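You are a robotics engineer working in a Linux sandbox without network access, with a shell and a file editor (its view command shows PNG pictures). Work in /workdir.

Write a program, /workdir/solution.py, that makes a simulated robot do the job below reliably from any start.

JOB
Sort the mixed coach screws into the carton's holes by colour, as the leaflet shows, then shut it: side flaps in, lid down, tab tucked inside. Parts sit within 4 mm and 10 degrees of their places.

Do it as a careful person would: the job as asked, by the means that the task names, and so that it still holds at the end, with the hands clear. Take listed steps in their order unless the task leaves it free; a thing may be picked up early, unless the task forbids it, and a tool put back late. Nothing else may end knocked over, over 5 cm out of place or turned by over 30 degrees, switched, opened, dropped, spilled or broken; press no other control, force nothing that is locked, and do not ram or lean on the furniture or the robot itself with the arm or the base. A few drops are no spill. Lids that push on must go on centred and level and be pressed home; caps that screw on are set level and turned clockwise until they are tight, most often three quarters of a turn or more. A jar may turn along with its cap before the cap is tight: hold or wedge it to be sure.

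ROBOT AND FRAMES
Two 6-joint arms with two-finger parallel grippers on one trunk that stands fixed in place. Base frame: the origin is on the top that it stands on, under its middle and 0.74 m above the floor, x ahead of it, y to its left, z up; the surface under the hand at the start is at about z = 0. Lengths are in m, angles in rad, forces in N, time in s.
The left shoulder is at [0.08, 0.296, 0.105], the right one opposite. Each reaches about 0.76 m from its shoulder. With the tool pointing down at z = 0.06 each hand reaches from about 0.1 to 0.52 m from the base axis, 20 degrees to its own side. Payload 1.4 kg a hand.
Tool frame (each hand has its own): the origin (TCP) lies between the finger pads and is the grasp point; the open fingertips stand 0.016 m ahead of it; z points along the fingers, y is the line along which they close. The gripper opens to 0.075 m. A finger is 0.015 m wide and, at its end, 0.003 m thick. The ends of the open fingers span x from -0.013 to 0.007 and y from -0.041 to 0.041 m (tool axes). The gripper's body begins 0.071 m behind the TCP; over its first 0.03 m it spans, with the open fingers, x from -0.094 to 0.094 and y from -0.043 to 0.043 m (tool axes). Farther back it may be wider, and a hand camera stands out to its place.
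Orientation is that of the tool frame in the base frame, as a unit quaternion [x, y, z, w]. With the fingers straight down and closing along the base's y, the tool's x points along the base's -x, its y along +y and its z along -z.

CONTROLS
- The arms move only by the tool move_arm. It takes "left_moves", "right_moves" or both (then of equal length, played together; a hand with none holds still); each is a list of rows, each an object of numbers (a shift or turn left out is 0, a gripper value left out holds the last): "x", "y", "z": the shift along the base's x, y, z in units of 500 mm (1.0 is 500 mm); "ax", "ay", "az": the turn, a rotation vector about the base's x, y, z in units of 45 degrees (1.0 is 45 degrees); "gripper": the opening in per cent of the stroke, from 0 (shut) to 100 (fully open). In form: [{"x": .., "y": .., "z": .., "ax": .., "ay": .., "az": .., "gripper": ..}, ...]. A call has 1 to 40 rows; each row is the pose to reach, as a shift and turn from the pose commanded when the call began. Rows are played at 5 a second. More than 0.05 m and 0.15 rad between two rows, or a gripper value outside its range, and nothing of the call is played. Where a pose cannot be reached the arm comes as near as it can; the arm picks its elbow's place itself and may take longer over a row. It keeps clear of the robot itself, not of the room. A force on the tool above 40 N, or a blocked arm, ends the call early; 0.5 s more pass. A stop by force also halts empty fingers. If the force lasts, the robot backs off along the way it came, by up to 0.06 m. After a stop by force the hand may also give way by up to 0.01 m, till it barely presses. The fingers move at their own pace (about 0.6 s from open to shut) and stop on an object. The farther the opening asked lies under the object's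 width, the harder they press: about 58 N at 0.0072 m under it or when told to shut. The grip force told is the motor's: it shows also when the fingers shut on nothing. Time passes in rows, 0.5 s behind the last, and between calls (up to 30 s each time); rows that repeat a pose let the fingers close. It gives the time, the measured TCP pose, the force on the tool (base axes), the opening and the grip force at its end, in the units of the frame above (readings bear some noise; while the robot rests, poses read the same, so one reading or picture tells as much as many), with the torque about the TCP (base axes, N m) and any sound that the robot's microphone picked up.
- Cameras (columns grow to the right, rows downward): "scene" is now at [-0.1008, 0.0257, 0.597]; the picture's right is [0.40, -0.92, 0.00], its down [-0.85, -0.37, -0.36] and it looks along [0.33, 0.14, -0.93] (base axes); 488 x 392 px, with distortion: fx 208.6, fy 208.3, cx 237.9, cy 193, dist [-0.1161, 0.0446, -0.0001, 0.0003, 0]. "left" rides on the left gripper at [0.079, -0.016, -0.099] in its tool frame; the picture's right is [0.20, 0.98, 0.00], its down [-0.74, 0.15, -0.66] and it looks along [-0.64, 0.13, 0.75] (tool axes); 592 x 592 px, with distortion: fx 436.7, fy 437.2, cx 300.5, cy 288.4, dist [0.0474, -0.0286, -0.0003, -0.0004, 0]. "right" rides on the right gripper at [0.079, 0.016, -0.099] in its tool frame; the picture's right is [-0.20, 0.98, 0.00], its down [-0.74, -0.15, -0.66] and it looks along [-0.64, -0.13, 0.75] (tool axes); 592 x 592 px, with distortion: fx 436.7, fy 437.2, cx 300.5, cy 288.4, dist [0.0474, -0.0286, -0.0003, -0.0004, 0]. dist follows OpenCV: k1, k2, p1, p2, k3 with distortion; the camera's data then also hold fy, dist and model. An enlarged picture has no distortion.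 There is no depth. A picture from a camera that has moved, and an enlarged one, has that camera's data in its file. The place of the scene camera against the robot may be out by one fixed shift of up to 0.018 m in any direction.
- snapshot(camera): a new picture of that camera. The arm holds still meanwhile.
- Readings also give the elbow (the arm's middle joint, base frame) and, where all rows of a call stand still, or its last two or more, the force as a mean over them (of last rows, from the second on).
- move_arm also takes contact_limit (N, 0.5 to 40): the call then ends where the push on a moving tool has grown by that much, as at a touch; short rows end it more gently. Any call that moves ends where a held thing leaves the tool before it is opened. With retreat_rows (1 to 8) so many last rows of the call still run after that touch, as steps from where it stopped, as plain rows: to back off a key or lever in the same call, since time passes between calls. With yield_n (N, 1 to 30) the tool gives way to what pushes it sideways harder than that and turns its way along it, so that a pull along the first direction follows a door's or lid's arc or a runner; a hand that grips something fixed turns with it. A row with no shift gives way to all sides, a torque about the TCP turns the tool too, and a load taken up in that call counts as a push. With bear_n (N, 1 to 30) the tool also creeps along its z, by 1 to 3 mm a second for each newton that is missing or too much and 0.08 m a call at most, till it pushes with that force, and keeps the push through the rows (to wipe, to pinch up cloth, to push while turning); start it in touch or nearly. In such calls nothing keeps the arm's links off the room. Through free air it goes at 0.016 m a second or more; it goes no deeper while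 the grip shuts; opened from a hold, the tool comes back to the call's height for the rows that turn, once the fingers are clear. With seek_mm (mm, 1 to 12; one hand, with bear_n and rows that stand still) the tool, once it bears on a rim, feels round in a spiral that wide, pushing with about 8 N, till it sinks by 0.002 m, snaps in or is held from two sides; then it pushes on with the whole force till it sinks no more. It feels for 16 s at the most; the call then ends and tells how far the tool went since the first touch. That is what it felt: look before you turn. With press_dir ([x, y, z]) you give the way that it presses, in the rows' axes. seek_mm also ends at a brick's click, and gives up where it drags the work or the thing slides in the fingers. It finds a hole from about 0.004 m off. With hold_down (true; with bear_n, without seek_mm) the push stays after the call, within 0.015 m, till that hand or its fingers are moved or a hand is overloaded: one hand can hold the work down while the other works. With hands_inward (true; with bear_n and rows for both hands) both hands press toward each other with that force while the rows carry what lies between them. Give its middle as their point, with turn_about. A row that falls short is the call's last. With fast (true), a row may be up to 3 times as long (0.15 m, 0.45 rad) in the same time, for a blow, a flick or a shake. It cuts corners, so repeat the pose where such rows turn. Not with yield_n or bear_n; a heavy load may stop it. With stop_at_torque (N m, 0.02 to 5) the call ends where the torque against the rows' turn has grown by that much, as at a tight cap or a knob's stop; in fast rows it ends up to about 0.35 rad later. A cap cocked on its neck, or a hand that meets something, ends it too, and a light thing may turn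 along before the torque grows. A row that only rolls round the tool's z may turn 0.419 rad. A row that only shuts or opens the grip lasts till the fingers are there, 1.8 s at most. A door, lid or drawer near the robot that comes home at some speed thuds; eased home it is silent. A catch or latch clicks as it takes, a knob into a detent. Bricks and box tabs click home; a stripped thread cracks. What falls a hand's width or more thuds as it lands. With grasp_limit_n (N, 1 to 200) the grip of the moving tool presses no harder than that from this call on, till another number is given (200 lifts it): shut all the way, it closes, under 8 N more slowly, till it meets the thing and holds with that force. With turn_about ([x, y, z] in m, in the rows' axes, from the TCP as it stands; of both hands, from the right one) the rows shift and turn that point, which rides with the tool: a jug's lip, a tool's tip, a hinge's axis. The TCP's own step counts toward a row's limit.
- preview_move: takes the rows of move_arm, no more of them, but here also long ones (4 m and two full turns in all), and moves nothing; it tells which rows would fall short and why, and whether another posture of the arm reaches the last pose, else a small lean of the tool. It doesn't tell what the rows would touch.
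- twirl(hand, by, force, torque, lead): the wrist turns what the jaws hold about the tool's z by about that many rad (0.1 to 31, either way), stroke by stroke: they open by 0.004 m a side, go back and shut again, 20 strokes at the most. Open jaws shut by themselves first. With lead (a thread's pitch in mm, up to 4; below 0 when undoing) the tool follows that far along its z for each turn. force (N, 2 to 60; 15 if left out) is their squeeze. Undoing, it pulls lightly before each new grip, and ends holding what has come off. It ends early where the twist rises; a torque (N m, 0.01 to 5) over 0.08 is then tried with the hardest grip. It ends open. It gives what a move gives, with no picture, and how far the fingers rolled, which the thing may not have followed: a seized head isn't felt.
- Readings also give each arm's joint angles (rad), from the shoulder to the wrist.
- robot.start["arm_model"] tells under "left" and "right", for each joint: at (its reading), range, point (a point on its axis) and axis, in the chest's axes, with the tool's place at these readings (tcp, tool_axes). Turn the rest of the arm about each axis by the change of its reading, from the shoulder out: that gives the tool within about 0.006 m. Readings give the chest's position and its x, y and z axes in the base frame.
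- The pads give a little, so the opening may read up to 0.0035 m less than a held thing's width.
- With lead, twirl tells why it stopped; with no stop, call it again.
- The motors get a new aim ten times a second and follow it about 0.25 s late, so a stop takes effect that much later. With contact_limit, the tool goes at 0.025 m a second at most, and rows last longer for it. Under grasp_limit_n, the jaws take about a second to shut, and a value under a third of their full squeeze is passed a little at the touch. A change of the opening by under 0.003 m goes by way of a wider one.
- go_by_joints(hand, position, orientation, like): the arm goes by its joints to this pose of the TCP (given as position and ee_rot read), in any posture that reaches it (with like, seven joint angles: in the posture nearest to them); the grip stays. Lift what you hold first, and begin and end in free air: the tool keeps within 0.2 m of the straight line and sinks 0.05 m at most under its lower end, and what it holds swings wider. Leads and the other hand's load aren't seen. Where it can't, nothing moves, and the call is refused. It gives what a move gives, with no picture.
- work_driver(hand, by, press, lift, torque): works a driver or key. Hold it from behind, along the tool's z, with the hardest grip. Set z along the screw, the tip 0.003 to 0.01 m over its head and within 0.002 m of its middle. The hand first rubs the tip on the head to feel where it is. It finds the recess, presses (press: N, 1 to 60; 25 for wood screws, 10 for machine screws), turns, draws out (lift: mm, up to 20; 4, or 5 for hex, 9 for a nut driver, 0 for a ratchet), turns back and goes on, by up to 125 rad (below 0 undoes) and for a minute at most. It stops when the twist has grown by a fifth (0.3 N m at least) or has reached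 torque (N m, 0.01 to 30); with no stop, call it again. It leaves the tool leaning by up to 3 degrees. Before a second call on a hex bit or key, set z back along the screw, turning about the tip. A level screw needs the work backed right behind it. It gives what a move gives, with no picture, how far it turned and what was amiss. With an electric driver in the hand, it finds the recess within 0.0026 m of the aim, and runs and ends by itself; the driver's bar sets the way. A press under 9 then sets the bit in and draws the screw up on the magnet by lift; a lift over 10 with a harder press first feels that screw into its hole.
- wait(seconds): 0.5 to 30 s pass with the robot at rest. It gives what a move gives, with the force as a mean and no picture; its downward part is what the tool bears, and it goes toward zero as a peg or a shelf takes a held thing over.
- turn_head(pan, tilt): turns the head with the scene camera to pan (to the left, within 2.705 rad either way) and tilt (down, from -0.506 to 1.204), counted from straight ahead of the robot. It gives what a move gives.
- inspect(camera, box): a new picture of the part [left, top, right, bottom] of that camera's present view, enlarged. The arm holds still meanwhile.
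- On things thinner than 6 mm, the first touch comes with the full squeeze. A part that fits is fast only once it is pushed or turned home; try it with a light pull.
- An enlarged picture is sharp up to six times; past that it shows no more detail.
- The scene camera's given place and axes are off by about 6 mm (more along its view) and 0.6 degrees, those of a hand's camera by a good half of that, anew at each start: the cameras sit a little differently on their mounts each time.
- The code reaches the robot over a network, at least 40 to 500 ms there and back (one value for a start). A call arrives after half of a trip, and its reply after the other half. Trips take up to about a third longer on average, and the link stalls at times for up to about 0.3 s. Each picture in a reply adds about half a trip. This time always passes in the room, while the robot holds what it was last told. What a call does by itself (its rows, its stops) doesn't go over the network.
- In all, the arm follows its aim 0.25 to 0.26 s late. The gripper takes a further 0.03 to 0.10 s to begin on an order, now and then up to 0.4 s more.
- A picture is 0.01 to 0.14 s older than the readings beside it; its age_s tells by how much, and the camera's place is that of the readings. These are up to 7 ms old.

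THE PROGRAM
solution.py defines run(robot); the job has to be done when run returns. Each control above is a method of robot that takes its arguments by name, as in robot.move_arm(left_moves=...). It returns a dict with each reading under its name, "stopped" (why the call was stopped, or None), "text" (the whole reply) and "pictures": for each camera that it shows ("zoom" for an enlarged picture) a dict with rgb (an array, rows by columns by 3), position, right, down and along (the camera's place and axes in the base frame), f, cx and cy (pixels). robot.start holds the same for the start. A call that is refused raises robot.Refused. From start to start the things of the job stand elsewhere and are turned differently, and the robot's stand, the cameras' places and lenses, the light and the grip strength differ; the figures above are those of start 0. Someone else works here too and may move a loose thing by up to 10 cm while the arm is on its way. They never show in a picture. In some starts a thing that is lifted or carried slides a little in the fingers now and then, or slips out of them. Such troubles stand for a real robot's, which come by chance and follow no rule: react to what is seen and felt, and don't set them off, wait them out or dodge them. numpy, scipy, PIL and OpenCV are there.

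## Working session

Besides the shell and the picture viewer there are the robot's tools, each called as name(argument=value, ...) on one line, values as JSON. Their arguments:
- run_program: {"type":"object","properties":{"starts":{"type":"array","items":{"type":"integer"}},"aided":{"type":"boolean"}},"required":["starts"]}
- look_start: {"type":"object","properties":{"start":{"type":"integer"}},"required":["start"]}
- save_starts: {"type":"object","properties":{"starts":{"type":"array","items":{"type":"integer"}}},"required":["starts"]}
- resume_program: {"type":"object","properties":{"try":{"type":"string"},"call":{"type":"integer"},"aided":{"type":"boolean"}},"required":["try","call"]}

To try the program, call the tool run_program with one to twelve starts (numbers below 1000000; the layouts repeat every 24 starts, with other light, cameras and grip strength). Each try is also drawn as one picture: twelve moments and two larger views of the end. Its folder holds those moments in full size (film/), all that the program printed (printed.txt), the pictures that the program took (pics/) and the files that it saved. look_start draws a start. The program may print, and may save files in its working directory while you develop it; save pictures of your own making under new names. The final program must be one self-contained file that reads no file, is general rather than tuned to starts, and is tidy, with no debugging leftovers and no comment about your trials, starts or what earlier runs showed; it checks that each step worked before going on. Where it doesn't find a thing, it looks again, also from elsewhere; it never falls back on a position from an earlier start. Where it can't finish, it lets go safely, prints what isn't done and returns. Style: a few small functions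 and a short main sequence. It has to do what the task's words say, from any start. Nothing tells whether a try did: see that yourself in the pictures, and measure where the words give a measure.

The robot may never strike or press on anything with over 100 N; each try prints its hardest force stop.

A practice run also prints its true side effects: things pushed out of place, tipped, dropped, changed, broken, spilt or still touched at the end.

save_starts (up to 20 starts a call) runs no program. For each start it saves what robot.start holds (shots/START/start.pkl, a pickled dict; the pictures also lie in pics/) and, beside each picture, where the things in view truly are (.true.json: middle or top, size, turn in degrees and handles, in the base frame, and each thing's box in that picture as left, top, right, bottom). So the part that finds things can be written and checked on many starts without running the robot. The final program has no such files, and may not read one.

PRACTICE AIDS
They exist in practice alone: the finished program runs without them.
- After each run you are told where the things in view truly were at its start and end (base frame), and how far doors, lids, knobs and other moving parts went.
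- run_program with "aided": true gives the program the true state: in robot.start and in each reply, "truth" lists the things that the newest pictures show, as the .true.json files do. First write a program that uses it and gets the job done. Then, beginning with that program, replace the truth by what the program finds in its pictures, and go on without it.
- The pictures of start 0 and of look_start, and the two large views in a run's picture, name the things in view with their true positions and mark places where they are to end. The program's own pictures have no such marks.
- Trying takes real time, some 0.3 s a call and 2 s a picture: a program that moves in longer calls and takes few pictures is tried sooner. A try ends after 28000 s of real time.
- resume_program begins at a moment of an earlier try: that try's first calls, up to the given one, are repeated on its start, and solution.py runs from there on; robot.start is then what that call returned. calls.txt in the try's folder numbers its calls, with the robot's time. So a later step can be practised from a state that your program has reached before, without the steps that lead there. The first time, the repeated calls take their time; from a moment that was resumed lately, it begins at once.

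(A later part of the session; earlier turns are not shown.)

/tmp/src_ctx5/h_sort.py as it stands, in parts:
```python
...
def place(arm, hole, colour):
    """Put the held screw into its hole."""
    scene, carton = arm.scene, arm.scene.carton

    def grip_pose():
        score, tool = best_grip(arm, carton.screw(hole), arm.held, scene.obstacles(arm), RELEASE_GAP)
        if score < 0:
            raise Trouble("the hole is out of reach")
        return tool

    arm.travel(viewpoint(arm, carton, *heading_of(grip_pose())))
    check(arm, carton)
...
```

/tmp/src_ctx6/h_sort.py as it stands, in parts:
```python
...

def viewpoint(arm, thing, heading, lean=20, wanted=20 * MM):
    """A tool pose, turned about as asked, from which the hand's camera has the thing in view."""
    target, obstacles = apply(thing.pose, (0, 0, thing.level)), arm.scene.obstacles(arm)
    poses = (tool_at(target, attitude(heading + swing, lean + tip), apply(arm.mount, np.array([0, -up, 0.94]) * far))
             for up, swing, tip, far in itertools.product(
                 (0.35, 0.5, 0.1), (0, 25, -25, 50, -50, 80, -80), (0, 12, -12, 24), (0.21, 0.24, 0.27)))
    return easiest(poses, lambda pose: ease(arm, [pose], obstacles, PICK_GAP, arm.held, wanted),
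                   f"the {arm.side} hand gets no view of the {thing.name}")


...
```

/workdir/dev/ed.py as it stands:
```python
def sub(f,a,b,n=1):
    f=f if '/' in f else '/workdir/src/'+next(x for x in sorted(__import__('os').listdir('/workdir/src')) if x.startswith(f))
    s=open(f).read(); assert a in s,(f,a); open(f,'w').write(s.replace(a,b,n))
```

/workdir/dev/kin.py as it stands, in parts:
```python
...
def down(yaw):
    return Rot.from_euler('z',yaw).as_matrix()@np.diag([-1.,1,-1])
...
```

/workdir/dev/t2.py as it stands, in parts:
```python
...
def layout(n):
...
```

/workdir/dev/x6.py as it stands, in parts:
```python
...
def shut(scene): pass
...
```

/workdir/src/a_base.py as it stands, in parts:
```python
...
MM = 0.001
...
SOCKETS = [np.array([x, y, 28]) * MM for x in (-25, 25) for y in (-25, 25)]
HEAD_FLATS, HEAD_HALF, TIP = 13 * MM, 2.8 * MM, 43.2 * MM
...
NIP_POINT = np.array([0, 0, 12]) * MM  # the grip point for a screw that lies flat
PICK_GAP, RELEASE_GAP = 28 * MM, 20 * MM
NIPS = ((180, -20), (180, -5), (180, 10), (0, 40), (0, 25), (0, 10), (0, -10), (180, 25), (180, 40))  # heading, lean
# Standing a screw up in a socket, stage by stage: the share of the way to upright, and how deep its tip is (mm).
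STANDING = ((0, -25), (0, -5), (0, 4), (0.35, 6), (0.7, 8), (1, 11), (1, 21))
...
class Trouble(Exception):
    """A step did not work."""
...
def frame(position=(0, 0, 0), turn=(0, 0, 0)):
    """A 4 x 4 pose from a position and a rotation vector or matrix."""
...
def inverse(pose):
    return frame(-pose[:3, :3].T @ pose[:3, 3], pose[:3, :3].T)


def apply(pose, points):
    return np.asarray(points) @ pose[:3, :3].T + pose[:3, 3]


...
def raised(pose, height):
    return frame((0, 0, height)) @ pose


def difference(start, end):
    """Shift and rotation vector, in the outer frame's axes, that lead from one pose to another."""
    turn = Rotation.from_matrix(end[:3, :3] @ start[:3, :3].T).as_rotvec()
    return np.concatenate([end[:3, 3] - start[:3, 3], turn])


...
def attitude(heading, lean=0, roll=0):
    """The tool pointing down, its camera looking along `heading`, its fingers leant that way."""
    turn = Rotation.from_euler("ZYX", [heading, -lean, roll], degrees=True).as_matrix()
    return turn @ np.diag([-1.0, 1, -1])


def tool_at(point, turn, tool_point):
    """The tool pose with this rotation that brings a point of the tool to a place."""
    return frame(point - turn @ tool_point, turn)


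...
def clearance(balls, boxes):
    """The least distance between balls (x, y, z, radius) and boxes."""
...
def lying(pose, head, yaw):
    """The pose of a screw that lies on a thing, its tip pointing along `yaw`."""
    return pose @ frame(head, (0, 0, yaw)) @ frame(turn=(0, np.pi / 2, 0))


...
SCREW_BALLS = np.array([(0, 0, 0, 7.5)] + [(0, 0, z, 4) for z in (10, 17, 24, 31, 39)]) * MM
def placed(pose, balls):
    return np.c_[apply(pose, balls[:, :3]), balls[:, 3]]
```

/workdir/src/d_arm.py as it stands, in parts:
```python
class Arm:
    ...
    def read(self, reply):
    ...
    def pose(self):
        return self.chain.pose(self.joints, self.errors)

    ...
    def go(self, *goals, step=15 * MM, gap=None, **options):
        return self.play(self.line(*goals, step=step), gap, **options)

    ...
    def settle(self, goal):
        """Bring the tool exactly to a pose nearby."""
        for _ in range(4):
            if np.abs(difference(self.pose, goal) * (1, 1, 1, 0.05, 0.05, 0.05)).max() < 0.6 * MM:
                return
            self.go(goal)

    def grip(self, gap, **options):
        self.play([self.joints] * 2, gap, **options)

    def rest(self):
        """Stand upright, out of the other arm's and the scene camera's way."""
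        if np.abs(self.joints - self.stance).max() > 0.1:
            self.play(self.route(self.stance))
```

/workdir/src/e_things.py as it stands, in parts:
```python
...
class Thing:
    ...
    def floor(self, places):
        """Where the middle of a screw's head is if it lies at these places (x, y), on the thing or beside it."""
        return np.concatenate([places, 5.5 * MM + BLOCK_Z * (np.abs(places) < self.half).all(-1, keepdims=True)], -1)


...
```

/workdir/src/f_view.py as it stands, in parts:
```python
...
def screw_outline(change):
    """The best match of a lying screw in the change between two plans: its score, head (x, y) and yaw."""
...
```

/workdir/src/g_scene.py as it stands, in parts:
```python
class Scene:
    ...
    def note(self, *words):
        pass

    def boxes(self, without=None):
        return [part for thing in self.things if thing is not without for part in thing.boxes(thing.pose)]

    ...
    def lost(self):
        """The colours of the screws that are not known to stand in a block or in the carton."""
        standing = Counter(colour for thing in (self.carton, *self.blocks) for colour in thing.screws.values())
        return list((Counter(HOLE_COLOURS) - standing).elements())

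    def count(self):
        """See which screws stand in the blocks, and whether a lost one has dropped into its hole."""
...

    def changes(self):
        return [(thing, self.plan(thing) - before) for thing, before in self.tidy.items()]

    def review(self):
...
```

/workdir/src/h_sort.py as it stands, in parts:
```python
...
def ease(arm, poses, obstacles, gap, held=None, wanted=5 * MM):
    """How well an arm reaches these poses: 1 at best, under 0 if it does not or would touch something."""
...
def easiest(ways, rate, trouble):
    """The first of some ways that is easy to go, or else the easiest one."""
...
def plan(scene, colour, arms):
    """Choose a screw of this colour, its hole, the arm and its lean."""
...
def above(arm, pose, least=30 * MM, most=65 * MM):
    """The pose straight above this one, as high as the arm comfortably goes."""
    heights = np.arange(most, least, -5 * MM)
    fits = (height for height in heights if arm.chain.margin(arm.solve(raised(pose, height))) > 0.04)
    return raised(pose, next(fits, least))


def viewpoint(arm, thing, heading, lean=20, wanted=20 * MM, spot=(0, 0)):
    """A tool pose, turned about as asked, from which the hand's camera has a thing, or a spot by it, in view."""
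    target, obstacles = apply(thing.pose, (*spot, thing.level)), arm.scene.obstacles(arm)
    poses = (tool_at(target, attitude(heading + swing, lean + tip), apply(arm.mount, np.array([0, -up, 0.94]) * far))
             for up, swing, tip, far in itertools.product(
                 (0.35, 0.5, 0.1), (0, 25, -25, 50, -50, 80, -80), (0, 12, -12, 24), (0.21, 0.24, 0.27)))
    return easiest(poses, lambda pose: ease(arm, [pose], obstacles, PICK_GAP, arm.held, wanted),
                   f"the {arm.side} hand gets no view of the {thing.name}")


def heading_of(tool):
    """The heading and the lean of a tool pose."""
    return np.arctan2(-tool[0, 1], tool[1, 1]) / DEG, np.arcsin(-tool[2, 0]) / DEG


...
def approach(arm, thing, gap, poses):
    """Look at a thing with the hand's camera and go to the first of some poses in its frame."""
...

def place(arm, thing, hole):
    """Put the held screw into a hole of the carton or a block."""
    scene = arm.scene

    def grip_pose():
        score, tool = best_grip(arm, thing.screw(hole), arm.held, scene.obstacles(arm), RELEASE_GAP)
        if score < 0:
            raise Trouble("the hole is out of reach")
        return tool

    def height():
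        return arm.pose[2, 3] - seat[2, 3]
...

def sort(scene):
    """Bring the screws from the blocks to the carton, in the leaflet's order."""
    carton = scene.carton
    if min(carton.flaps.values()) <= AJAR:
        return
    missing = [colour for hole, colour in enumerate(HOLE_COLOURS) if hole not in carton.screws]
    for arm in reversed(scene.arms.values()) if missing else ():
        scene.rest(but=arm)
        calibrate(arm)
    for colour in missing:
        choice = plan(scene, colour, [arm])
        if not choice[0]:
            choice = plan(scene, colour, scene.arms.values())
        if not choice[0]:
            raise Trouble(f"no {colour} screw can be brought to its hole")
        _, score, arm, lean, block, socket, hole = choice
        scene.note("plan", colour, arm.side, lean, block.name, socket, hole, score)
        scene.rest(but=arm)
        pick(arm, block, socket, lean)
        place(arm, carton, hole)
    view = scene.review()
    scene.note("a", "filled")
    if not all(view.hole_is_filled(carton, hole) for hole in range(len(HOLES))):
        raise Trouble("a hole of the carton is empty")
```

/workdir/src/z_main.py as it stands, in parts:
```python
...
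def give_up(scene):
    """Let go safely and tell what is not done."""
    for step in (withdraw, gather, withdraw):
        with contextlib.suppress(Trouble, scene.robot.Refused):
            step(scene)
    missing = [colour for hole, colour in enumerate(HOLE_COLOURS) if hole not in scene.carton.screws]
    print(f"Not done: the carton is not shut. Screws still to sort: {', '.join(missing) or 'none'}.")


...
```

```bash
cd /workdir && cat dev/t19.py; cat dev/drop.py; cat dev/x6.py; cat dev/final.sh; cat dev/build.sh
```

```text
# coverage of take_ways on random lying screws
exec(open('dev/t2.py').read().split("if __name__")[0])
rng=np.random.default_rng(0);res={'in':[],'out':[]}
for n in range(0,24,2):
    s=layout(n);SCENE=[s]
    for i in range(8):
        k=rng.integers(0,8);s.carton.screws={h:'y' for h in range(k)};kind='in' if i%2 else 'out'
        while True:
            head=rng.uniform((-75,-45),(75,45))*MM if kind=='in' else rng.uniform((-160,-70),(160,90))*MM
            if kind=='out' and (np.abs(head)<s.carton.half).all():continue
            screw=lying(s.carton.pose,s.carton.floor(head),rng.uniform(0,6.28))
            if clearance(placed(screw,SCREW_BALLS*(1,1,1,0.65)),s.boxes())>0:break
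        t0=time.time()
        try:w=easiest(take_ways(s,screw),take_ease,'');r='h' if abs(w[3][0,3])<.005 else 's'
        except Trouble:r='-'
        res[kind].append(r)
        if r=='-':print(n,kind,k,(head/MM).round(),round(np.arctan2(*(s.carton.pose[:3,:3].T@screw[:3,2])[1::-1])/DEG),'%.0fs'%(time.time()-t0),end=' | ')
print();print({k:Counter(v) for k,v in res.items()})


# ======== practice hook: let go of the screw after so many rows of its carry
DROP = {'rows': None}
_play = Scene.play
def _play_drop(s, paths, gap=None, **options):
    arm = next(iter(paths)); path = paths[arm]
    if DROP['rows'] is None or arm.held is None: return _play(s, paths, gap, **options)
    if DROP['rows'] >= min(len(path), 36): DROP['rows'] -= min(len(path), 36); return _play(s, paths, gap, **options)
    k, DROP['rows'] = DROP['rows'], None
    rows = arm.rows([arm.joints] + path[:k + 3], None)
    for r in rows[k:]: r['gripper'] = 30.0
    arm.held = None; s.note('DROP at', arm.chain.pose(path[k], arm.errors)[:3, 3] / MM)
    arm.read(s.robot.move_arm(**{arm.side + '_moves': rows}))
    raise Trouble('let go for practice')
Scene.play = _play_drop
def strays(s):
    C = inverse(_true_carton(s)) if _true_carton(s) is not None else np.eye(4)
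    return ['%s%s tilt %s' % (t['name'][0], (apply(C, t['centre']) / MM).round().astype(int), t.get('tilt')) for t in s.robot.truth
            if t['name'].endswith('coach screw') and (t.get('tilt', 0) > 10 or t['centre'][2] > .032)]
ATTEMPTS = 14
_place, RNG = place, []
def place(arm, *a):
    if not RNG: RNG.append(np.random.default_rng(int(abs(arm.scene.robot.start['left_ft_force'][0]) * 1000 + arm.scene.robot.start['left_position'][0] * 1e5)))
    DROP['rows'] = int(RNG[0].integers(0, 17)) if RNG[0].random() < 0.45 and len(RNG) < 5 else None
    if DROP['rows'] is not None: RNG.append(0)
    _place(arm, *a); DROP['rows'] = None
def shut(scene): pass
_note0 = Scene.note
def _note1(s, *words):
    if words[0] == 'locate' and words[3] > 40 and words[4] > 0.7: return
    if words[0] in ('fallen', 'nipped', 'loose', 'stood', 'down'):
        words += tuple('%s%s t%s' % (t['name'][0], (np.array(t['centre']) * 1000).round().astype(int), t.get('tilt')) for t in s.robot.truth if t['name'].endswith('coach screw') and (t.get('tilt', 0) > 10 or t['centre'][2] > .032))
    _note0(s, *words)
Scene.note = _note1
_gather, FAILS = gather, []
def gather(scene):
    if len(FAILS) >= 3: raise SystemError('enough')
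    try: _gather(scene); FAILS.clear()
    except Trouble: FAILS.append(1); raise
#!/bin/bash
cd /workdir
python3 - <<'PY'
import glob,re,ast
t=''.join(open(f).read() for f in sorted(glob.glob('src/*.py')))
t=t.replace('''    def note(self, *words):
        pass

''','')
t='\n'.join(l for l in t.split('\n') if not re.match(r'\s*(self\.|arm\.|SCENE\[0\]\.)?(scene\.)?note\(',l))
t=re.sub(r'\n{4,}','\n\n\n',t)
ast.parse(t); assert 'note(' not in t
open('solution.py','w').write(t)
PY
wc -l solution.py
#!/bin/bash
cd /workdir
cat src/*.py "$@" > solution.py
python3 -c "import ast,sys;ast.parse(open('solution.py').read())"
```

```bash
cd /workdir && cat src/i_shut.py; cat src/b_kin.py
```

```text
# ---------------------------------------------------------------- shutting

def touching(arm, part, angle, spot, turn, finger):
    """The tool pose in which a finger touches a card at this angle, with its tip over a spot (mm) of the card.

    `finger` is where that finger stands along the tool's y; 0 means both, shut.
    """
    carton, balls = arm.scene.carton, hand_balls(2 * abs(finger), arm.side)
    card = carton.pose @ hinge(part, {**carton.angles, part: angle})
    tool = tool_at(apply(card, np.array([*spot, 0]) * MM), turn, FINGERTIP + (0, finger, 0))
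    balls = placed(inverse(card) @ tool, balls[(balls[:, 1] * finger >= 0) & (balls[:, 2] > -50 * MM)])
    half = np.array(CARDS[part]) * (MM, MM / 2)
    aside = np.linalg.norm(np.maximum(np.abs(balls[:, :2] - (0, half[1])) - half, 0), axis=1)
    over = aside < balls[:, 3]
    return frame(card[:3, 2] * (np.sqrt(balls[over, 3] ** 2 - aside[over] ** 2) - balls[over, 2]).max()) @ tool


def sweep(arm, part, end, *way):
    """The poses that bring a finger behind an open card and push it along its arc."""
    start = OPEN[part] + 8 / CARDS[part][1] / DEG
    poses = [touching(arm, part, angle, *way) for angle in np.linspace(start, end, 12)]
    return [poses[0] @ frame((0, 0, -30 * MM))] + poses


def slant(arm, part, spot, turn, finger):
    """The angle at which a finger meets an open card."""
    card = arm.scene.carton.pose @ hinge(part, OPEN)
    tip = apply(inverse(card) @ touching(arm, part, OPEN[part], spot, turn, finger), FINGERTIP + (0, finger, 0)) / MM
    return np.arctan2(tip[2] - 2.5, CARDS[part][1] - tip[1]) / DEG


def lengthwise(arm):
    """The heading along the carton from this arm's end of it."""
    return yaw_of(arm.scene.carton.pose) / DEG + (0 if arm.side == "left" else 180)


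def choose(scene, ways, avoided=()):
    """An easy one of some ways (arm, gap, poses), with its poses in the carton's frame.

    Of the carton, only the boxes in `avoided` are in the way.
    """
    def rate(way):
        arm, gap, poses = way
        boxes, balls = scene.obstacles(arm, without=scene.carton, resting=True)
        return ease(arm, poses, ([*boxes, *avoided], balls), gap, wanted=8 * MM)

    arm, gap, poses = easiest(ways, rate, "no hand gets at the carton to shut it")
    scene.note("way", "", rate((arm, gap, poses)), arm.side, heading_of(poses[2]))
    return arm, gap, [inverse(scene.carton.pose) @ pose for pose in poses]


def flap_ways(scene, part):
    carton = scene.carton
    for arm in sorted(scene.arms.values(), key=lambda arm: arm.side != part):
        ways = []
        for swing, lean, roll, x, finger in itertools.product(
                range(-180, 180, 30), (-10, 0, 15, 30, 45), (0, -15, 15), (0, -20, 20), (0, -0.035, 0.035)):
            way = (x, 24), attitude(lengthwise(arm) + swing, lean, roll), finger
            ways.append((slant(arm, part, *way), abs(x) / 10 + abs(roll) / 5, way))
        for angle, _, way in sorted(ways, key=lambda way: max(way[0], 30) + way[1]):
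            if angle < 58 and arm.chain.margin(arm.solve(touching(arm, part, 12, *way))) > 0.03:
                yield arm, 2 * abs(way[2]), sweep(arm, part, 12, *way)


def lid_ways(scene):
    """Along the lid's arc until it meets the flaps, then straight down, which drags the carton least."""
    for roll, swing, x, lean, side in itertools.product(
            (0, 12, -12), (0, 20, -20, 40, -40), (0, -25, 25), (20, 32, 8, 44), ("right", "left")):
        arm = scene.arms[side]
        poses = sweep(arm, "lid", 60, (x, 78), attitude(lengthwise(arm) + swing, lean, roll), 0)
        yield arm, 0, poses + [raised(poses[-1], -depth * MM) for depth in (25, 58)]


def tuck_ways(scene, shift):
    """The open hand astride the lid's front half: one finger holds the lid down, the other pushes the tab in."""
    for x, lean, side in itertools.product((15, 35, 0, -20), (30, 38, 45), ("right", "left")):
        arm, way = scene.arms[side], 1 if side == "right" else -1
        place, turn = scene.carton.pose, attitude(lengthwise(arm) + way * 15, lean)
        yield arm, 74.5 * MM, [tool_at(apply(place, np.array([way * x, (front + rear) / 2 + shift, z]) * MM), turn, FINGER_CORNER)
                             for front, rear, z in TUCK]


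def fold_flap(scene, part):
    """Fold a flap in and hold it down until its crease has given."""
    arm, gap, poses = choose(scene, flap_ways(scene, part), scene.carton.boxes(scene.carton.pose, without=part))
    poses = approach(arm, scene.carton, gap, poses)
    arm.go(*poses[1:], step=8 * MM)
    arm.press(raised(poses[-1], -8.5 * MM), step=1.5 * MM)
    scene.robot.wait(seconds=5)
    scene.note("a", part)
    arm.go(arm.pose @ frame((0, 0, -50 * MM)), step=8 * MM)
    scene.carton.flaps[part] = AJAR
    scene.note("a", part)


def fold_lid(scene):
    """Bring the lid down over the flaps, slowly where they resist, and crease it so that it stays ajar."""
    arm, gap, poses = choose(scene, lid_ways(scene))
    *arc, past_flaps, low = approach(arm, scene.carton, gap, poses)
    arm.go(*arc[1:], step=8 * MM)
    scene.note("a", "lid top")
    arm.press(past_flaps, step=0.28 * MM)
    scene.note("a", "past flaps")
    scene.carton.expect_lid(AJAR)
    scene.carton.flaps.update(left=0, right=0)
    arm.press(low, step=2 * MM)
    scene.robot.wait(seconds=5)
    scene.note("a", "low")
    arm.go(raised(low, 60 * MM), step=6 * MM)
    scene.note("a", "lid")


def tuck(scene, shift):
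    """Push the tab behind the front wall and press the lid home."""
    arm, gap, poses = choose(scene, tuck_ways(scene, shift))
    approach(arm, scene.carton, gap, poses)
    check(arm, scene.carton, reach=8 * MM, turn=2.5 * DEG)
    for (front, rear, z), pose in zip(TUCK[1:], poses[1:]):
        move = arm.press if z < 65 else arm.go
        move(scene.carton.pose @ pose, step=(2.5 if z < 100 else 6) * MM, gap=(rear - front) * MM / np.cos(15 * DEG))
        scene.note("a", front, rear, z, arm.force)


def shut(scene):
    """Fold in the flaps, bring the lid down and tuck its tab in, as far as that is still to do."""
    carton = scene.carton
    if not carton.covered:
        for part in carton.flaps:
            if carton.flaps[part] > AJAR:
                fold_flap(scene, part)
        view = scene.review()
        carton.flaps = {part: AJAR if view.flap_is_folded(carton, part) else OPEN[part] for part in carton.flaps}
        if max(carton.flaps.values()) > AJAR:
            raise Trouble("a flap did not stay folded")
        fold_lid(scene)
        scene.review()
    scene.note("a", "lid seen", carton.angles["lid"])
    if carton.angles["lid"] > HOME:
        tuck(scene, next(carton.shifts))
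        scene.review()
        scene.note("a", "lid seen", carton.angles["lid"])
    if carton.angles["lid"] > HOME:
        raise Trouble("the lid is not home")


# ---------------------------------------------------------------- arms

class Chain:
    """The kinematics of one arm: from joint readings, given their errors, to true poses and back."""

    JOINTS = [0, 1, 3, 4, 5, 6]
    # Errors: offsets and play of the joints, sag of shoulder and wrist, shift and tilt of the foot.
    EXPECTED = np.r_[np.zeros(12), 0.012, 0.015, np.zeros(5)]
    SPREAD = np.r_[[0.022] * 6, [0.0013] * 6, 0.008, 0.005, 0.006, 0.004, 0.003, 0.008, 0.012]
    EXACT = np.zeros(19)

    def __init__(self, start, side):
        model, chest = start["arm_model"][side], np.array(start["chest position"])
        self.zero = np.array(model["at"])[self.JOINTS]
        self.low, self.high = np.array(model["range"])[self.JOINTS].T
        self.points = np.array(model["point"])[self.JOINTS] + chest
        axes = np.array(model["axis"])[self.JOINTS]
        self.axes = axes / np.linalg.norm(axes, axis=1, keepdims=True)
        turn = Rotation.from_matrix(np.array(model["tool_axes"]).T).as_matrix()
        self.tool = frame(np.array(model["tcp"]) + chest, turn)

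    def links(self, joints, errors=EXACT):
        """The tool's pose, and each joint's point and axis."""
        sag = (0, errors[12] * np.sin(joints[1]), 0, errors[13] * np.sin(sum(joints[1:4])), 0, 0)
        angles = joints - self.zero + errors[:6] + errors[6:12] + sag
        turn, shift, points, axes = cv2.Rodrigues(np.append(errors[17:19], 0))[0], errors[14:17], [], []
        for point, axis, angle in zip(self.points, self.axes, angles):
            points.append(turn @ point + shift)
            axes.append(turn @ axis)
            turn = turn @ cv2.Rodrigues(axis * angle)[0]
            shift = points[-1] - turn @ point
        return frame(shift, turn) @ self.tool, np.array(points), np.array(axes)

    def pose(self, joints, errors=EXACT):
        return self.links(joints, errors)[0]

    def solve(self, goal, joints=None, errors=EXACT):
        """Joint readings for a tool pose, regardless of the joints' ranges; None if there are none."""
        if joints is None:
            wrist = apply(goal, (-0.044, 0, -0.17)) - self.points[0]
            joints = np.array([np.arctan2(wrist[1], wrist[0]) * self.axes[0, 2], 0.1, 1.8, 1, 1.57, 0])
        weight = np.array([1, 1, 1, 0.2, 0.2, 0.2])
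        for _ in range(20):
            pose, points, axes = self.links(joints, errors)
            error = difference(pose, goal) * weight
            if np.abs(error).max() < 3e-5:
                return joints
            jacobian = np.hstack([np.cross(axes, pose[:3, 3] - points), axes]) * weight
            step = np.linalg.solve(jacobian @ jacobian.T + 1e-5 * np.eye(6), jacobian @ error)
            joints = joints + step * min(1, 0.6 / np.abs(step).max())
        return None

    def margin(self, joints):
        """How far (rad) the joints are from their ends, and the arm from a singular posture."""
        if joints is None:
            return -1
        _, points, axes = self.links(joints)
        wrist_out = (points[4] - points[0])[:2] @ (axes[1, 1], -axes[1, 0])
        return min((joints - self.low).min(), (self.high - joints).min(), joints[2] / 2 - 0.25, 4 * wrist_out - 0.12)
```

```bash
cd /workdir
cat > src/j_fallen.py <<'E'


# ---------------------------------------------------------------- fallen screws

def take_ways(screw, grips):
    """Ways to get some grips on a lying screw. Fingers that come askew turn it straight as they shut."""
    for roll, swing, (arm, nip, depth) in itertools.product((0, 15, -15), (0, 22, -22), grips):
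        turn = Rotation.from_euler("xz", (swing, roll), degrees=True).as_matrix()
        tool = screw @ frame((0, 0, depth * MM), turn) @ inverse(nipped(nip))
        poses = [tool @ frame((0, 0, -way * MM)) for way in (55, 30, 15, 4)]
        yield arm, (15 if depth else 20) * MM, poses, nipped(nip, depth)


def nipped(nip, depth=0):
    """The pose in the tool frame of a lying screw that is taken so far (mm) from its head."""
    return frame(NIP_POINT, attitude(*nip).T) @ lying(np.eye(4), (-depth * MM, 0, 0), 0)


def take_ease(way):
    """How well the fingers get at a lying screw and shut on nothing else."""
    arm, gap, poses, _ = way
    obstacles = arm.scene.obstacles(arm, resting=True)
    return min(ease(arm, poses, obstacles, gap * share, wanted=2 * MM) for share in (1, 0.4))


def stand_ways(arm, held):
    """The tip of a screw held by its head into the mouth of a free socket, then its head over it and down."""
    head, shank = held[:3, 3], held[:3, 2]
    leans = sorted(range(-15, 56, 10), key=lambda lean: attitude(0, lean)[2] @ shank)
    for lean, heading, block, socket in itertools.product(leans, range(-135, 136, 30), arm.scene.blocks, range(4)):
        turn = attitude(heading, lean)
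        if socket not in block.screws and turn[2] @ shank < -0.65 and np.linalg.norm(head) < 20 * MM:
            axes = [turn @ shank * (1 - share) + (0, 0, -share) for share, _ in STANDING]
            heads = [apply(block.pose, SOCKETS[socket]) - axis / np.linalg.norm(axis) * (TIP - depth * MM)
                     for axis, (_, depth) in zip(axes, STANDING)]
            yield arm, held, block, [tool_at(place, turn, head) for place in heads]


def lay_ways(arm, held):
    """A held screw flat on a block, so that a grip gets it from which it can be stood up."""
    ready = ready_grips(arm.scene)
    for out, block, yaw in itertools.product((46, -4), arm.scene.blocks, np.arange(4) * np.pi / 2):
        screw = lying(block.pose, block.floor(-out * MM * np.array([np.cos(yaw), np.sin(yaw)])), yaw)
        if any(take_ease(way) > 0.5 for way in take_ways(screw, ready)):
            yield arm, held, block, [raised(screw, height * MM) @ inverse(held) for height in (35, 12, 2)]


def put_ease(way):
    """How well a held screw is brought to a block."""
    arm, held, _, poses = way
    obstacles = arm.scene.obstacles(arm, resting=True)
    start = ease(arm, poses[:1], obstacles, RELEASE_GAP, held, MM)
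    return start > 0 and min(start, ease(arm, [raised(pose, 2 * MM) for pose in poses], obstacles, RELEASE_GAP, None, MM))


def ready_grips(scene):
    """The grips (arm, nip, depth) on a lying screw from which it can be stood up."""
    return [(arm, nip, 0) for nip in NIPS for arm in scene.arms.values()
            if any(put_ease(way) > 0.5 for way in stand_ways(arm, nipped(nip)))]


def take_up(scene, thing, screw):
    """Take up a screw that lies on or beside a thing. Gives the arm that holds it."""
    grips = ready_grips(scene)
    if not any(take_ease(way) > 0 for way in take_ways(screw, grips)):
        grips = list(itertools.product(scene.arms.values(), NIPS, (0, 24, 32)))
    arm, gap, poses, held = easiest(take_ways(screw, grips), take_ease, "no hand gets at the fallen screw")
    arm.scene.note("take", arm.side, heading_of(poses[-1]), poses[-1][2, 1], held[:3, 3] / MM)
    far, _, near, close = approach(arm, thing, gap, [inverse(thing.pose) @ pose for pose in poses])
    if arm.go(near, step=5 * MM, contact_limit=15):
        raise Trouble("the fingers met something above the fallen screw")
    arm.settle(near)
    arm.go(close @ frame((0, 0, 5.5 * MM)), step=2.5 * MM)
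    arm.scene.note("down", arm.force, difference(close @ frame((0, 0, 4 * MM)), arm.pose)[:3] / MM)
    arm.grip(0)
    arm.scene.note("nipped", arm.gap)
    if not 4 * MM < arm.gap < 16 * MM:
        arm.grip(gap)
        raise Trouble("the fingers did not get the fallen screw")
    arm.held = held
    arm.go(far, step=5 * MM)
    return arm


def put_down(arm):
    """Stand the held screw in a socket, or else lay it down ready for that."""
    ways = itertools.chain(stand_ways(arm, arm.held), lay_ways(arm, arm.held))
    _, _, block, poses = easiest(ways, put_ease, "no block is in reach")
    arm.scene.note("put", block.name, len(poses), heading_of(poses[0]), (poses[0] @ arm.held)[:3, 2])
    poses = approach(arm, block, None, [inverse(block.pose) @ pose for pose in poses])
    arm.settle(poses[1])
    arm.grip(0, grasp_limit_n=4)  # so that the head can swivel between the fingers
    arm.scene.note("loose", arm.gap)
    arm.go(*poses[2:], step=2.5 * MM)
    arm.scene.note("stood", arm.gap, arm.force)
    arm.held = None
    arm.grip(RELEASE_GAP, grasp_limit_n=200)
    arm.go(above(arm, arm.pose))


def empty_hands(scene):
    for arm in scene.arms.values():
        if arm.held is not None:
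            put_down(arm)


def gather(scene):
    """Account for all the screws. One that has fallen goes back into a block."""
    for _ in range(4):
        scene.rest()
        score, thing, screw = scene.stray()
        scene.note("fallen", score, thing and thing.name, thing and apply(inverse(thing.pose), screw[:3, 3]) / MM)
        if score < 1:
            scene.count()
        if not scene.lost():
            return
        if score < 0.78:
            break
        put_down(take_up(scene, thing, screw))
    raise Trouble("not every screw is to be seen")
E
python3 - <<'E'
exec(open('/workdir/dev/ed.py').read())
sub('g','''    def changes(self):
        return [(thing, self.plan(thing) - before) for thing, before in self.tidy.items()]
''','''    def stray(self):
        """The likeliest place of a lost screw: its score, the thing by which it lies, and its pose."""
        best = (0, None, None)
        for thing, before in self.tidy.items() if self.lost() else ():
            score, head, yaw = screw_outline(self.plan(thing) - before)
            if score > best[0]:
                best = score, thing, lying(thing.pose, thing.floor(head), yaw)
        return best
''')
sub('z','for step in (withdraw, gather, withdraw):','for step in (withdraw, empty_hands, withdraw):')
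sub('z','''            gather(scene)
''','''            empty_hands(scene)
            gather(scene)
''')
sub('h','wanted=20 * MM, spot=(0, 0)):','wanted=20 * MM):')
sub('h',"has a thing, or a spot by it, in view","has a thing in view")
sub('h','(*spot, thing.level)','(0, 0, thing.level)')
sub('a','NIPS = ((180, -20), (180, -5), (180, 10), (0, 40), (0, 25), (0, 10), (0, -10), (180, 25), (180, 40))  # heading, lean',
'''# Taking a lying screw: the tool's heading, counted from the shank, and its lean.
NIPS = ((180, -20), (180, -30), (180, -5), (0, 40), (180, 10), (0, 25), (0, 10), (0, -10), (180, 25), (180, 40))''')
t=open('src/h_sort.py').read()
a=t.index('def place(');b=t.index('def sort(')
p=t[a:b].replace('def place(arm, thing, hole):','def place(arm, hole):').replace('a hole of the carton or a block','a hole of the carton').replace('    scene = arm.scene\n','    scene, carton = arm.scene, arm.scene.carton\n')
import re
p=re.sub(r'\bthing\b','carton',p)
t=t[:a]+p+t[b:]
t=t.replace('place(arm, carton, hole)','place(arm, hole)')
open('src/h_sort.py','w').write(t)
E
sed -n 1,40p dev/t2.py; grep -n SCENE src/*.py dev/dbg.py
```

```text
# offline planning check on all layouts (truth from shots; left block from logs where hidden)
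import sys,pickle,time,glob,json
import numpy as np
np.set_printoptions(precision=3,suppress=True,linewidth=170)
exec(''.join(open(f).read() for f in sorted(glob.glob('src/*.py'))))
class R: pass
def layout(n):
    T=[]
    for f in glob.glob(f'shots/{n}/pics/*.true.json'):
        for t in json.load(open(f))['things']:
            if not any(u['name']==t['name'] and u['centre']==t['centre'] for u in T):T.append(t)
    r=R();r.start=pickle.load(open(f'shots/{n}/start.pkl','rb'));s=Scene(r);bl=list(s.blocks)
    for t in T:
        p=np.r_[t['centre'][:2],t.get('yaw',0)*DEG]
        if t['name']=='coach screw carton':th=s.carton
        elif t['name']=='screw block':th=bl.pop(0);th.screws={0:'yellow',3:'yellow',1:'black',2:'zinc'}
        elif t['name']=='leaflet':th=s.leaflet;p[:2]=apply(on_table(*p),(0,-0.096,0))[:2]
        else:continue
        s.belief.reset(th.name,p,UNKNOWN_PLACE);s.things.append(th)
    for b in bl:s.blocks.remove(b)
    for b in s.blocks:
        b.screws={}
        for k in range(4):
            c=b.screw(k)[:2,3]
            for t in T:
                if t['name'].endswith('coach screw') and np.linalg.norm(c-t['centre'][:2])<.01:b.screws[k]=t['name'].split()[0]
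    for b in s.blocks:
        rest=['black','yellow','zinc','yellow']
        for c in b.screws.values():rest.remove(c)
        for k in range(4):
            if k not in b.screws:b.screws[k]=rest.pop()
    for a in s.arms.values():s.belief.mean[s.belief.slots[a.side][:6]]=np.random.default_rng(n+len(a.side)).normal(size=6)*1.3*DEG
    for a in s.arms.values():put(a,REST[a.side])
    return s
def put(a,q):a.joints=q.copy()
if __name__=='__main__':
  for n in map(int,sys.argv[1:]):
    s=layout(n);t0=time.time();out=[];last=None
    for colour in HOLE_COLOURS:
        ch=plan(s,colour,[last]) if last else (False,)
dev/dbg.py:6:SCENE, STATES, BASE = [], {}, [0]
dev/dbg.py:8:def _scene_init2(s, r): _scene_init(s, r); SCENE[:] = [s]
dev/dbg.py:30:            if SCENE: STATES[BASE[0] + len(s.log)] = dump_state(SCENE[0])
dev/dbg.py:78:    STATES[BASE[0] + len(rec.log)] = dump_state(SCENE[0]); pickle.dump((rec.start, STATES), open('states.pkl', 'wb'))
```

```bash
cd /workdir && cat > dev/t21.py <<'E'
# coverage of the whole recovery chain on random lying screws
exec(open('dev/t2.py').read().split("if __name__")[0])
res={}
for n in map(int,sys.argv[1:]):
    rng=np.random.default_rng(n)
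    for i in range(3):
        s=layout(n);k=rng.integers(0,8);s.carton.screws={h:'y' for h in range(k)};kind=('in','out','block')[i]
        for _ in range(k+1):
            full=[(b,q) for b in s.blocks for q in b.screws]
            if full:b,q=full[rng.integers(len(full))];del b.screws[q]
        th=s.blocks[rng.integers(len(s.blocks))] if kind=='block' else s.carton
        while True:
            head=rng.uniform((-75,-45),(75,45))*MM if kind=='in' else rng.uniform((-160,-70),(160,90))*MM if kind=='out' else rng.uniform(-70,70,2)*MM
            if kind=='out' and (np.abs(head)<s.carton.half).all():continue
            screw=lying(th.pose,th.floor(head),rng.uniform(0,6.28))
            if clearance(placed(screw,SCREW_BALLS*(1,1,1,0.65)),s.boxes())>0:break
        t0=time.time();ready=ready_grips(s);t1=time.time()-t0;r=''
        try:
            for _ in range(3):
                grips=ready
                if not any(take_ease(w)>0 for w in take_ways(screw,grips)):grips=list(itertools.product(s.arms.values(),NIPS,(0,24,32)))
                arm,gap,poses,held=easiest(take_ways(screw,grips),take_ease,'T');r+='t'
                _,_,b,poses=easiest(itertools.chain(stand_ways(arm,held),lay_ways(arm,held)),put_ease,'P')
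                if len(poses)>3:r+='S';break
                r+='l';screw=raised(poses[-1],-2*MM)@held
        except Trouble as e:r+=str(e)+'!'
        res.setdefault(kind,[]).append(r)
        print(n,kind,k,r,'ready',''.join('%s%d'%(a.side[0],NIPS.index(p)) for a,p,_ in ready),'%.0f/%.0fs'%(t1,time.time()-t0),end=' | ',flush=True)
print();print({k:Counter(v) for k,v in res.items()})
E
export OMP_NUM_THREADS=1; (timeout 550 python3 dev/t21.py 0 2 4 6 > /tmp/o1 2>&1 & timeout 550 python3 dev/t21.py 1 3 5 7 > /tmp/o2 2>&1; wait); cat /tmp/o1 /tmp/o2
```

```text
0 in 6 tS ready l0r0l1r1l2r2l3r3l4r4 2/3s | 0 out 2 tltS ready l0r0l1r1l2r2l3r3l4r4 1/5s | 0 block 0 tltS ready l0l1l2l3l4 2/5s | 2 in 6 tltS ready l0r0l1r1l2r2l3r3l4r4 2/8s | 2 out 5 T! ready l0r0l1r1l2r2l3r3l4r4 2/10s | 2 block 7 tS ready l0r0l1r1l2r2l3r3l4r4 2/4s | 4 in 5 tS ready l0r0l1r1l2r2l3r3l4r4 2/2s | 4 out 0 tltS ready l0r0l1r1l2r2l3r3l4r4 1/3s | 4 block 1 tltS ready l0r0l1r1l2r2l3r3l4r4 1/4s | 6 in 3 tS ready l0r0l1r1l2r2l3r3l4r4 2/4s | 6 out 2 tltS ready l0r0l1r1l2r2l3r3l4r4 1/14s | 6 block 1 tltS ready l0r0l1r1l2r2l3r3l4r4 2/6s | 
{'in': Counter({'tS': 3, 'tltS': 1}), 'out': Counter({'tltS': 3, 'T!': 1}), 'block': Counter({'tltS': 3, 'tS': 1})}
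1 in 3 tltS ready l0r0l1r1l2r2l3r3l4r4 1/5s | 1 out 1 tltS ready l0r0l1r1l2r2l3r3l4r4 1/8s | 1 block 6 tS ready l0r0l1r1l2r2l3r3l4r4 2/4s | 3 in 6 T! ready l0r0l1r1l2r2l3r3l4r4 2/12s | 3 out 2 tltS ready l0r0l1r1l2r2l3r3l4r4 2/15s | 3 block 3 tS ready l0r0l1r1l2r2l3r3l4r4 2/3s | 5 in 5 tS ready l0r0l1r1l2r2l3r3l4r4 2/2s | 5 out 2 tS ready l0r0l1r1l2r2l3r3l4r4 1/3s | 5 block 7 tS ready l0r0l1r1l2r2l3r3l4r4 2/3s | 7 in 7 T! ready l0r0l1r1l2r2l3r3l4r4 2/12s | 7 out 3 T! ready l0r0l1r1l2r2l3r3l4r4 1/10s | 7 block 3 tltS ready l0r0l1r1l2r2l3r3l4r4 1/6s | 
{'in': Counter({'T!': 2, 'tltS': 1, 'tS': 1}), 'out': Counter({'tltS': 2, 'tS': 1, 'T!': 1}), 'block': Counter({'tS': 3, 'tltS': 1})}
```

```bash
cd /workdir && cat dev/nt.sh && dev/build.sh dev/dbg.py dev/drop.py dev/x6.py
```

```text
grep -vE "colours|tips|over hole|probe|plan |seated|gripped|leaflet|^ |Traceback|Error|practice" $1/notes.txt | cut -c1-130 | head -${2:-40}
```

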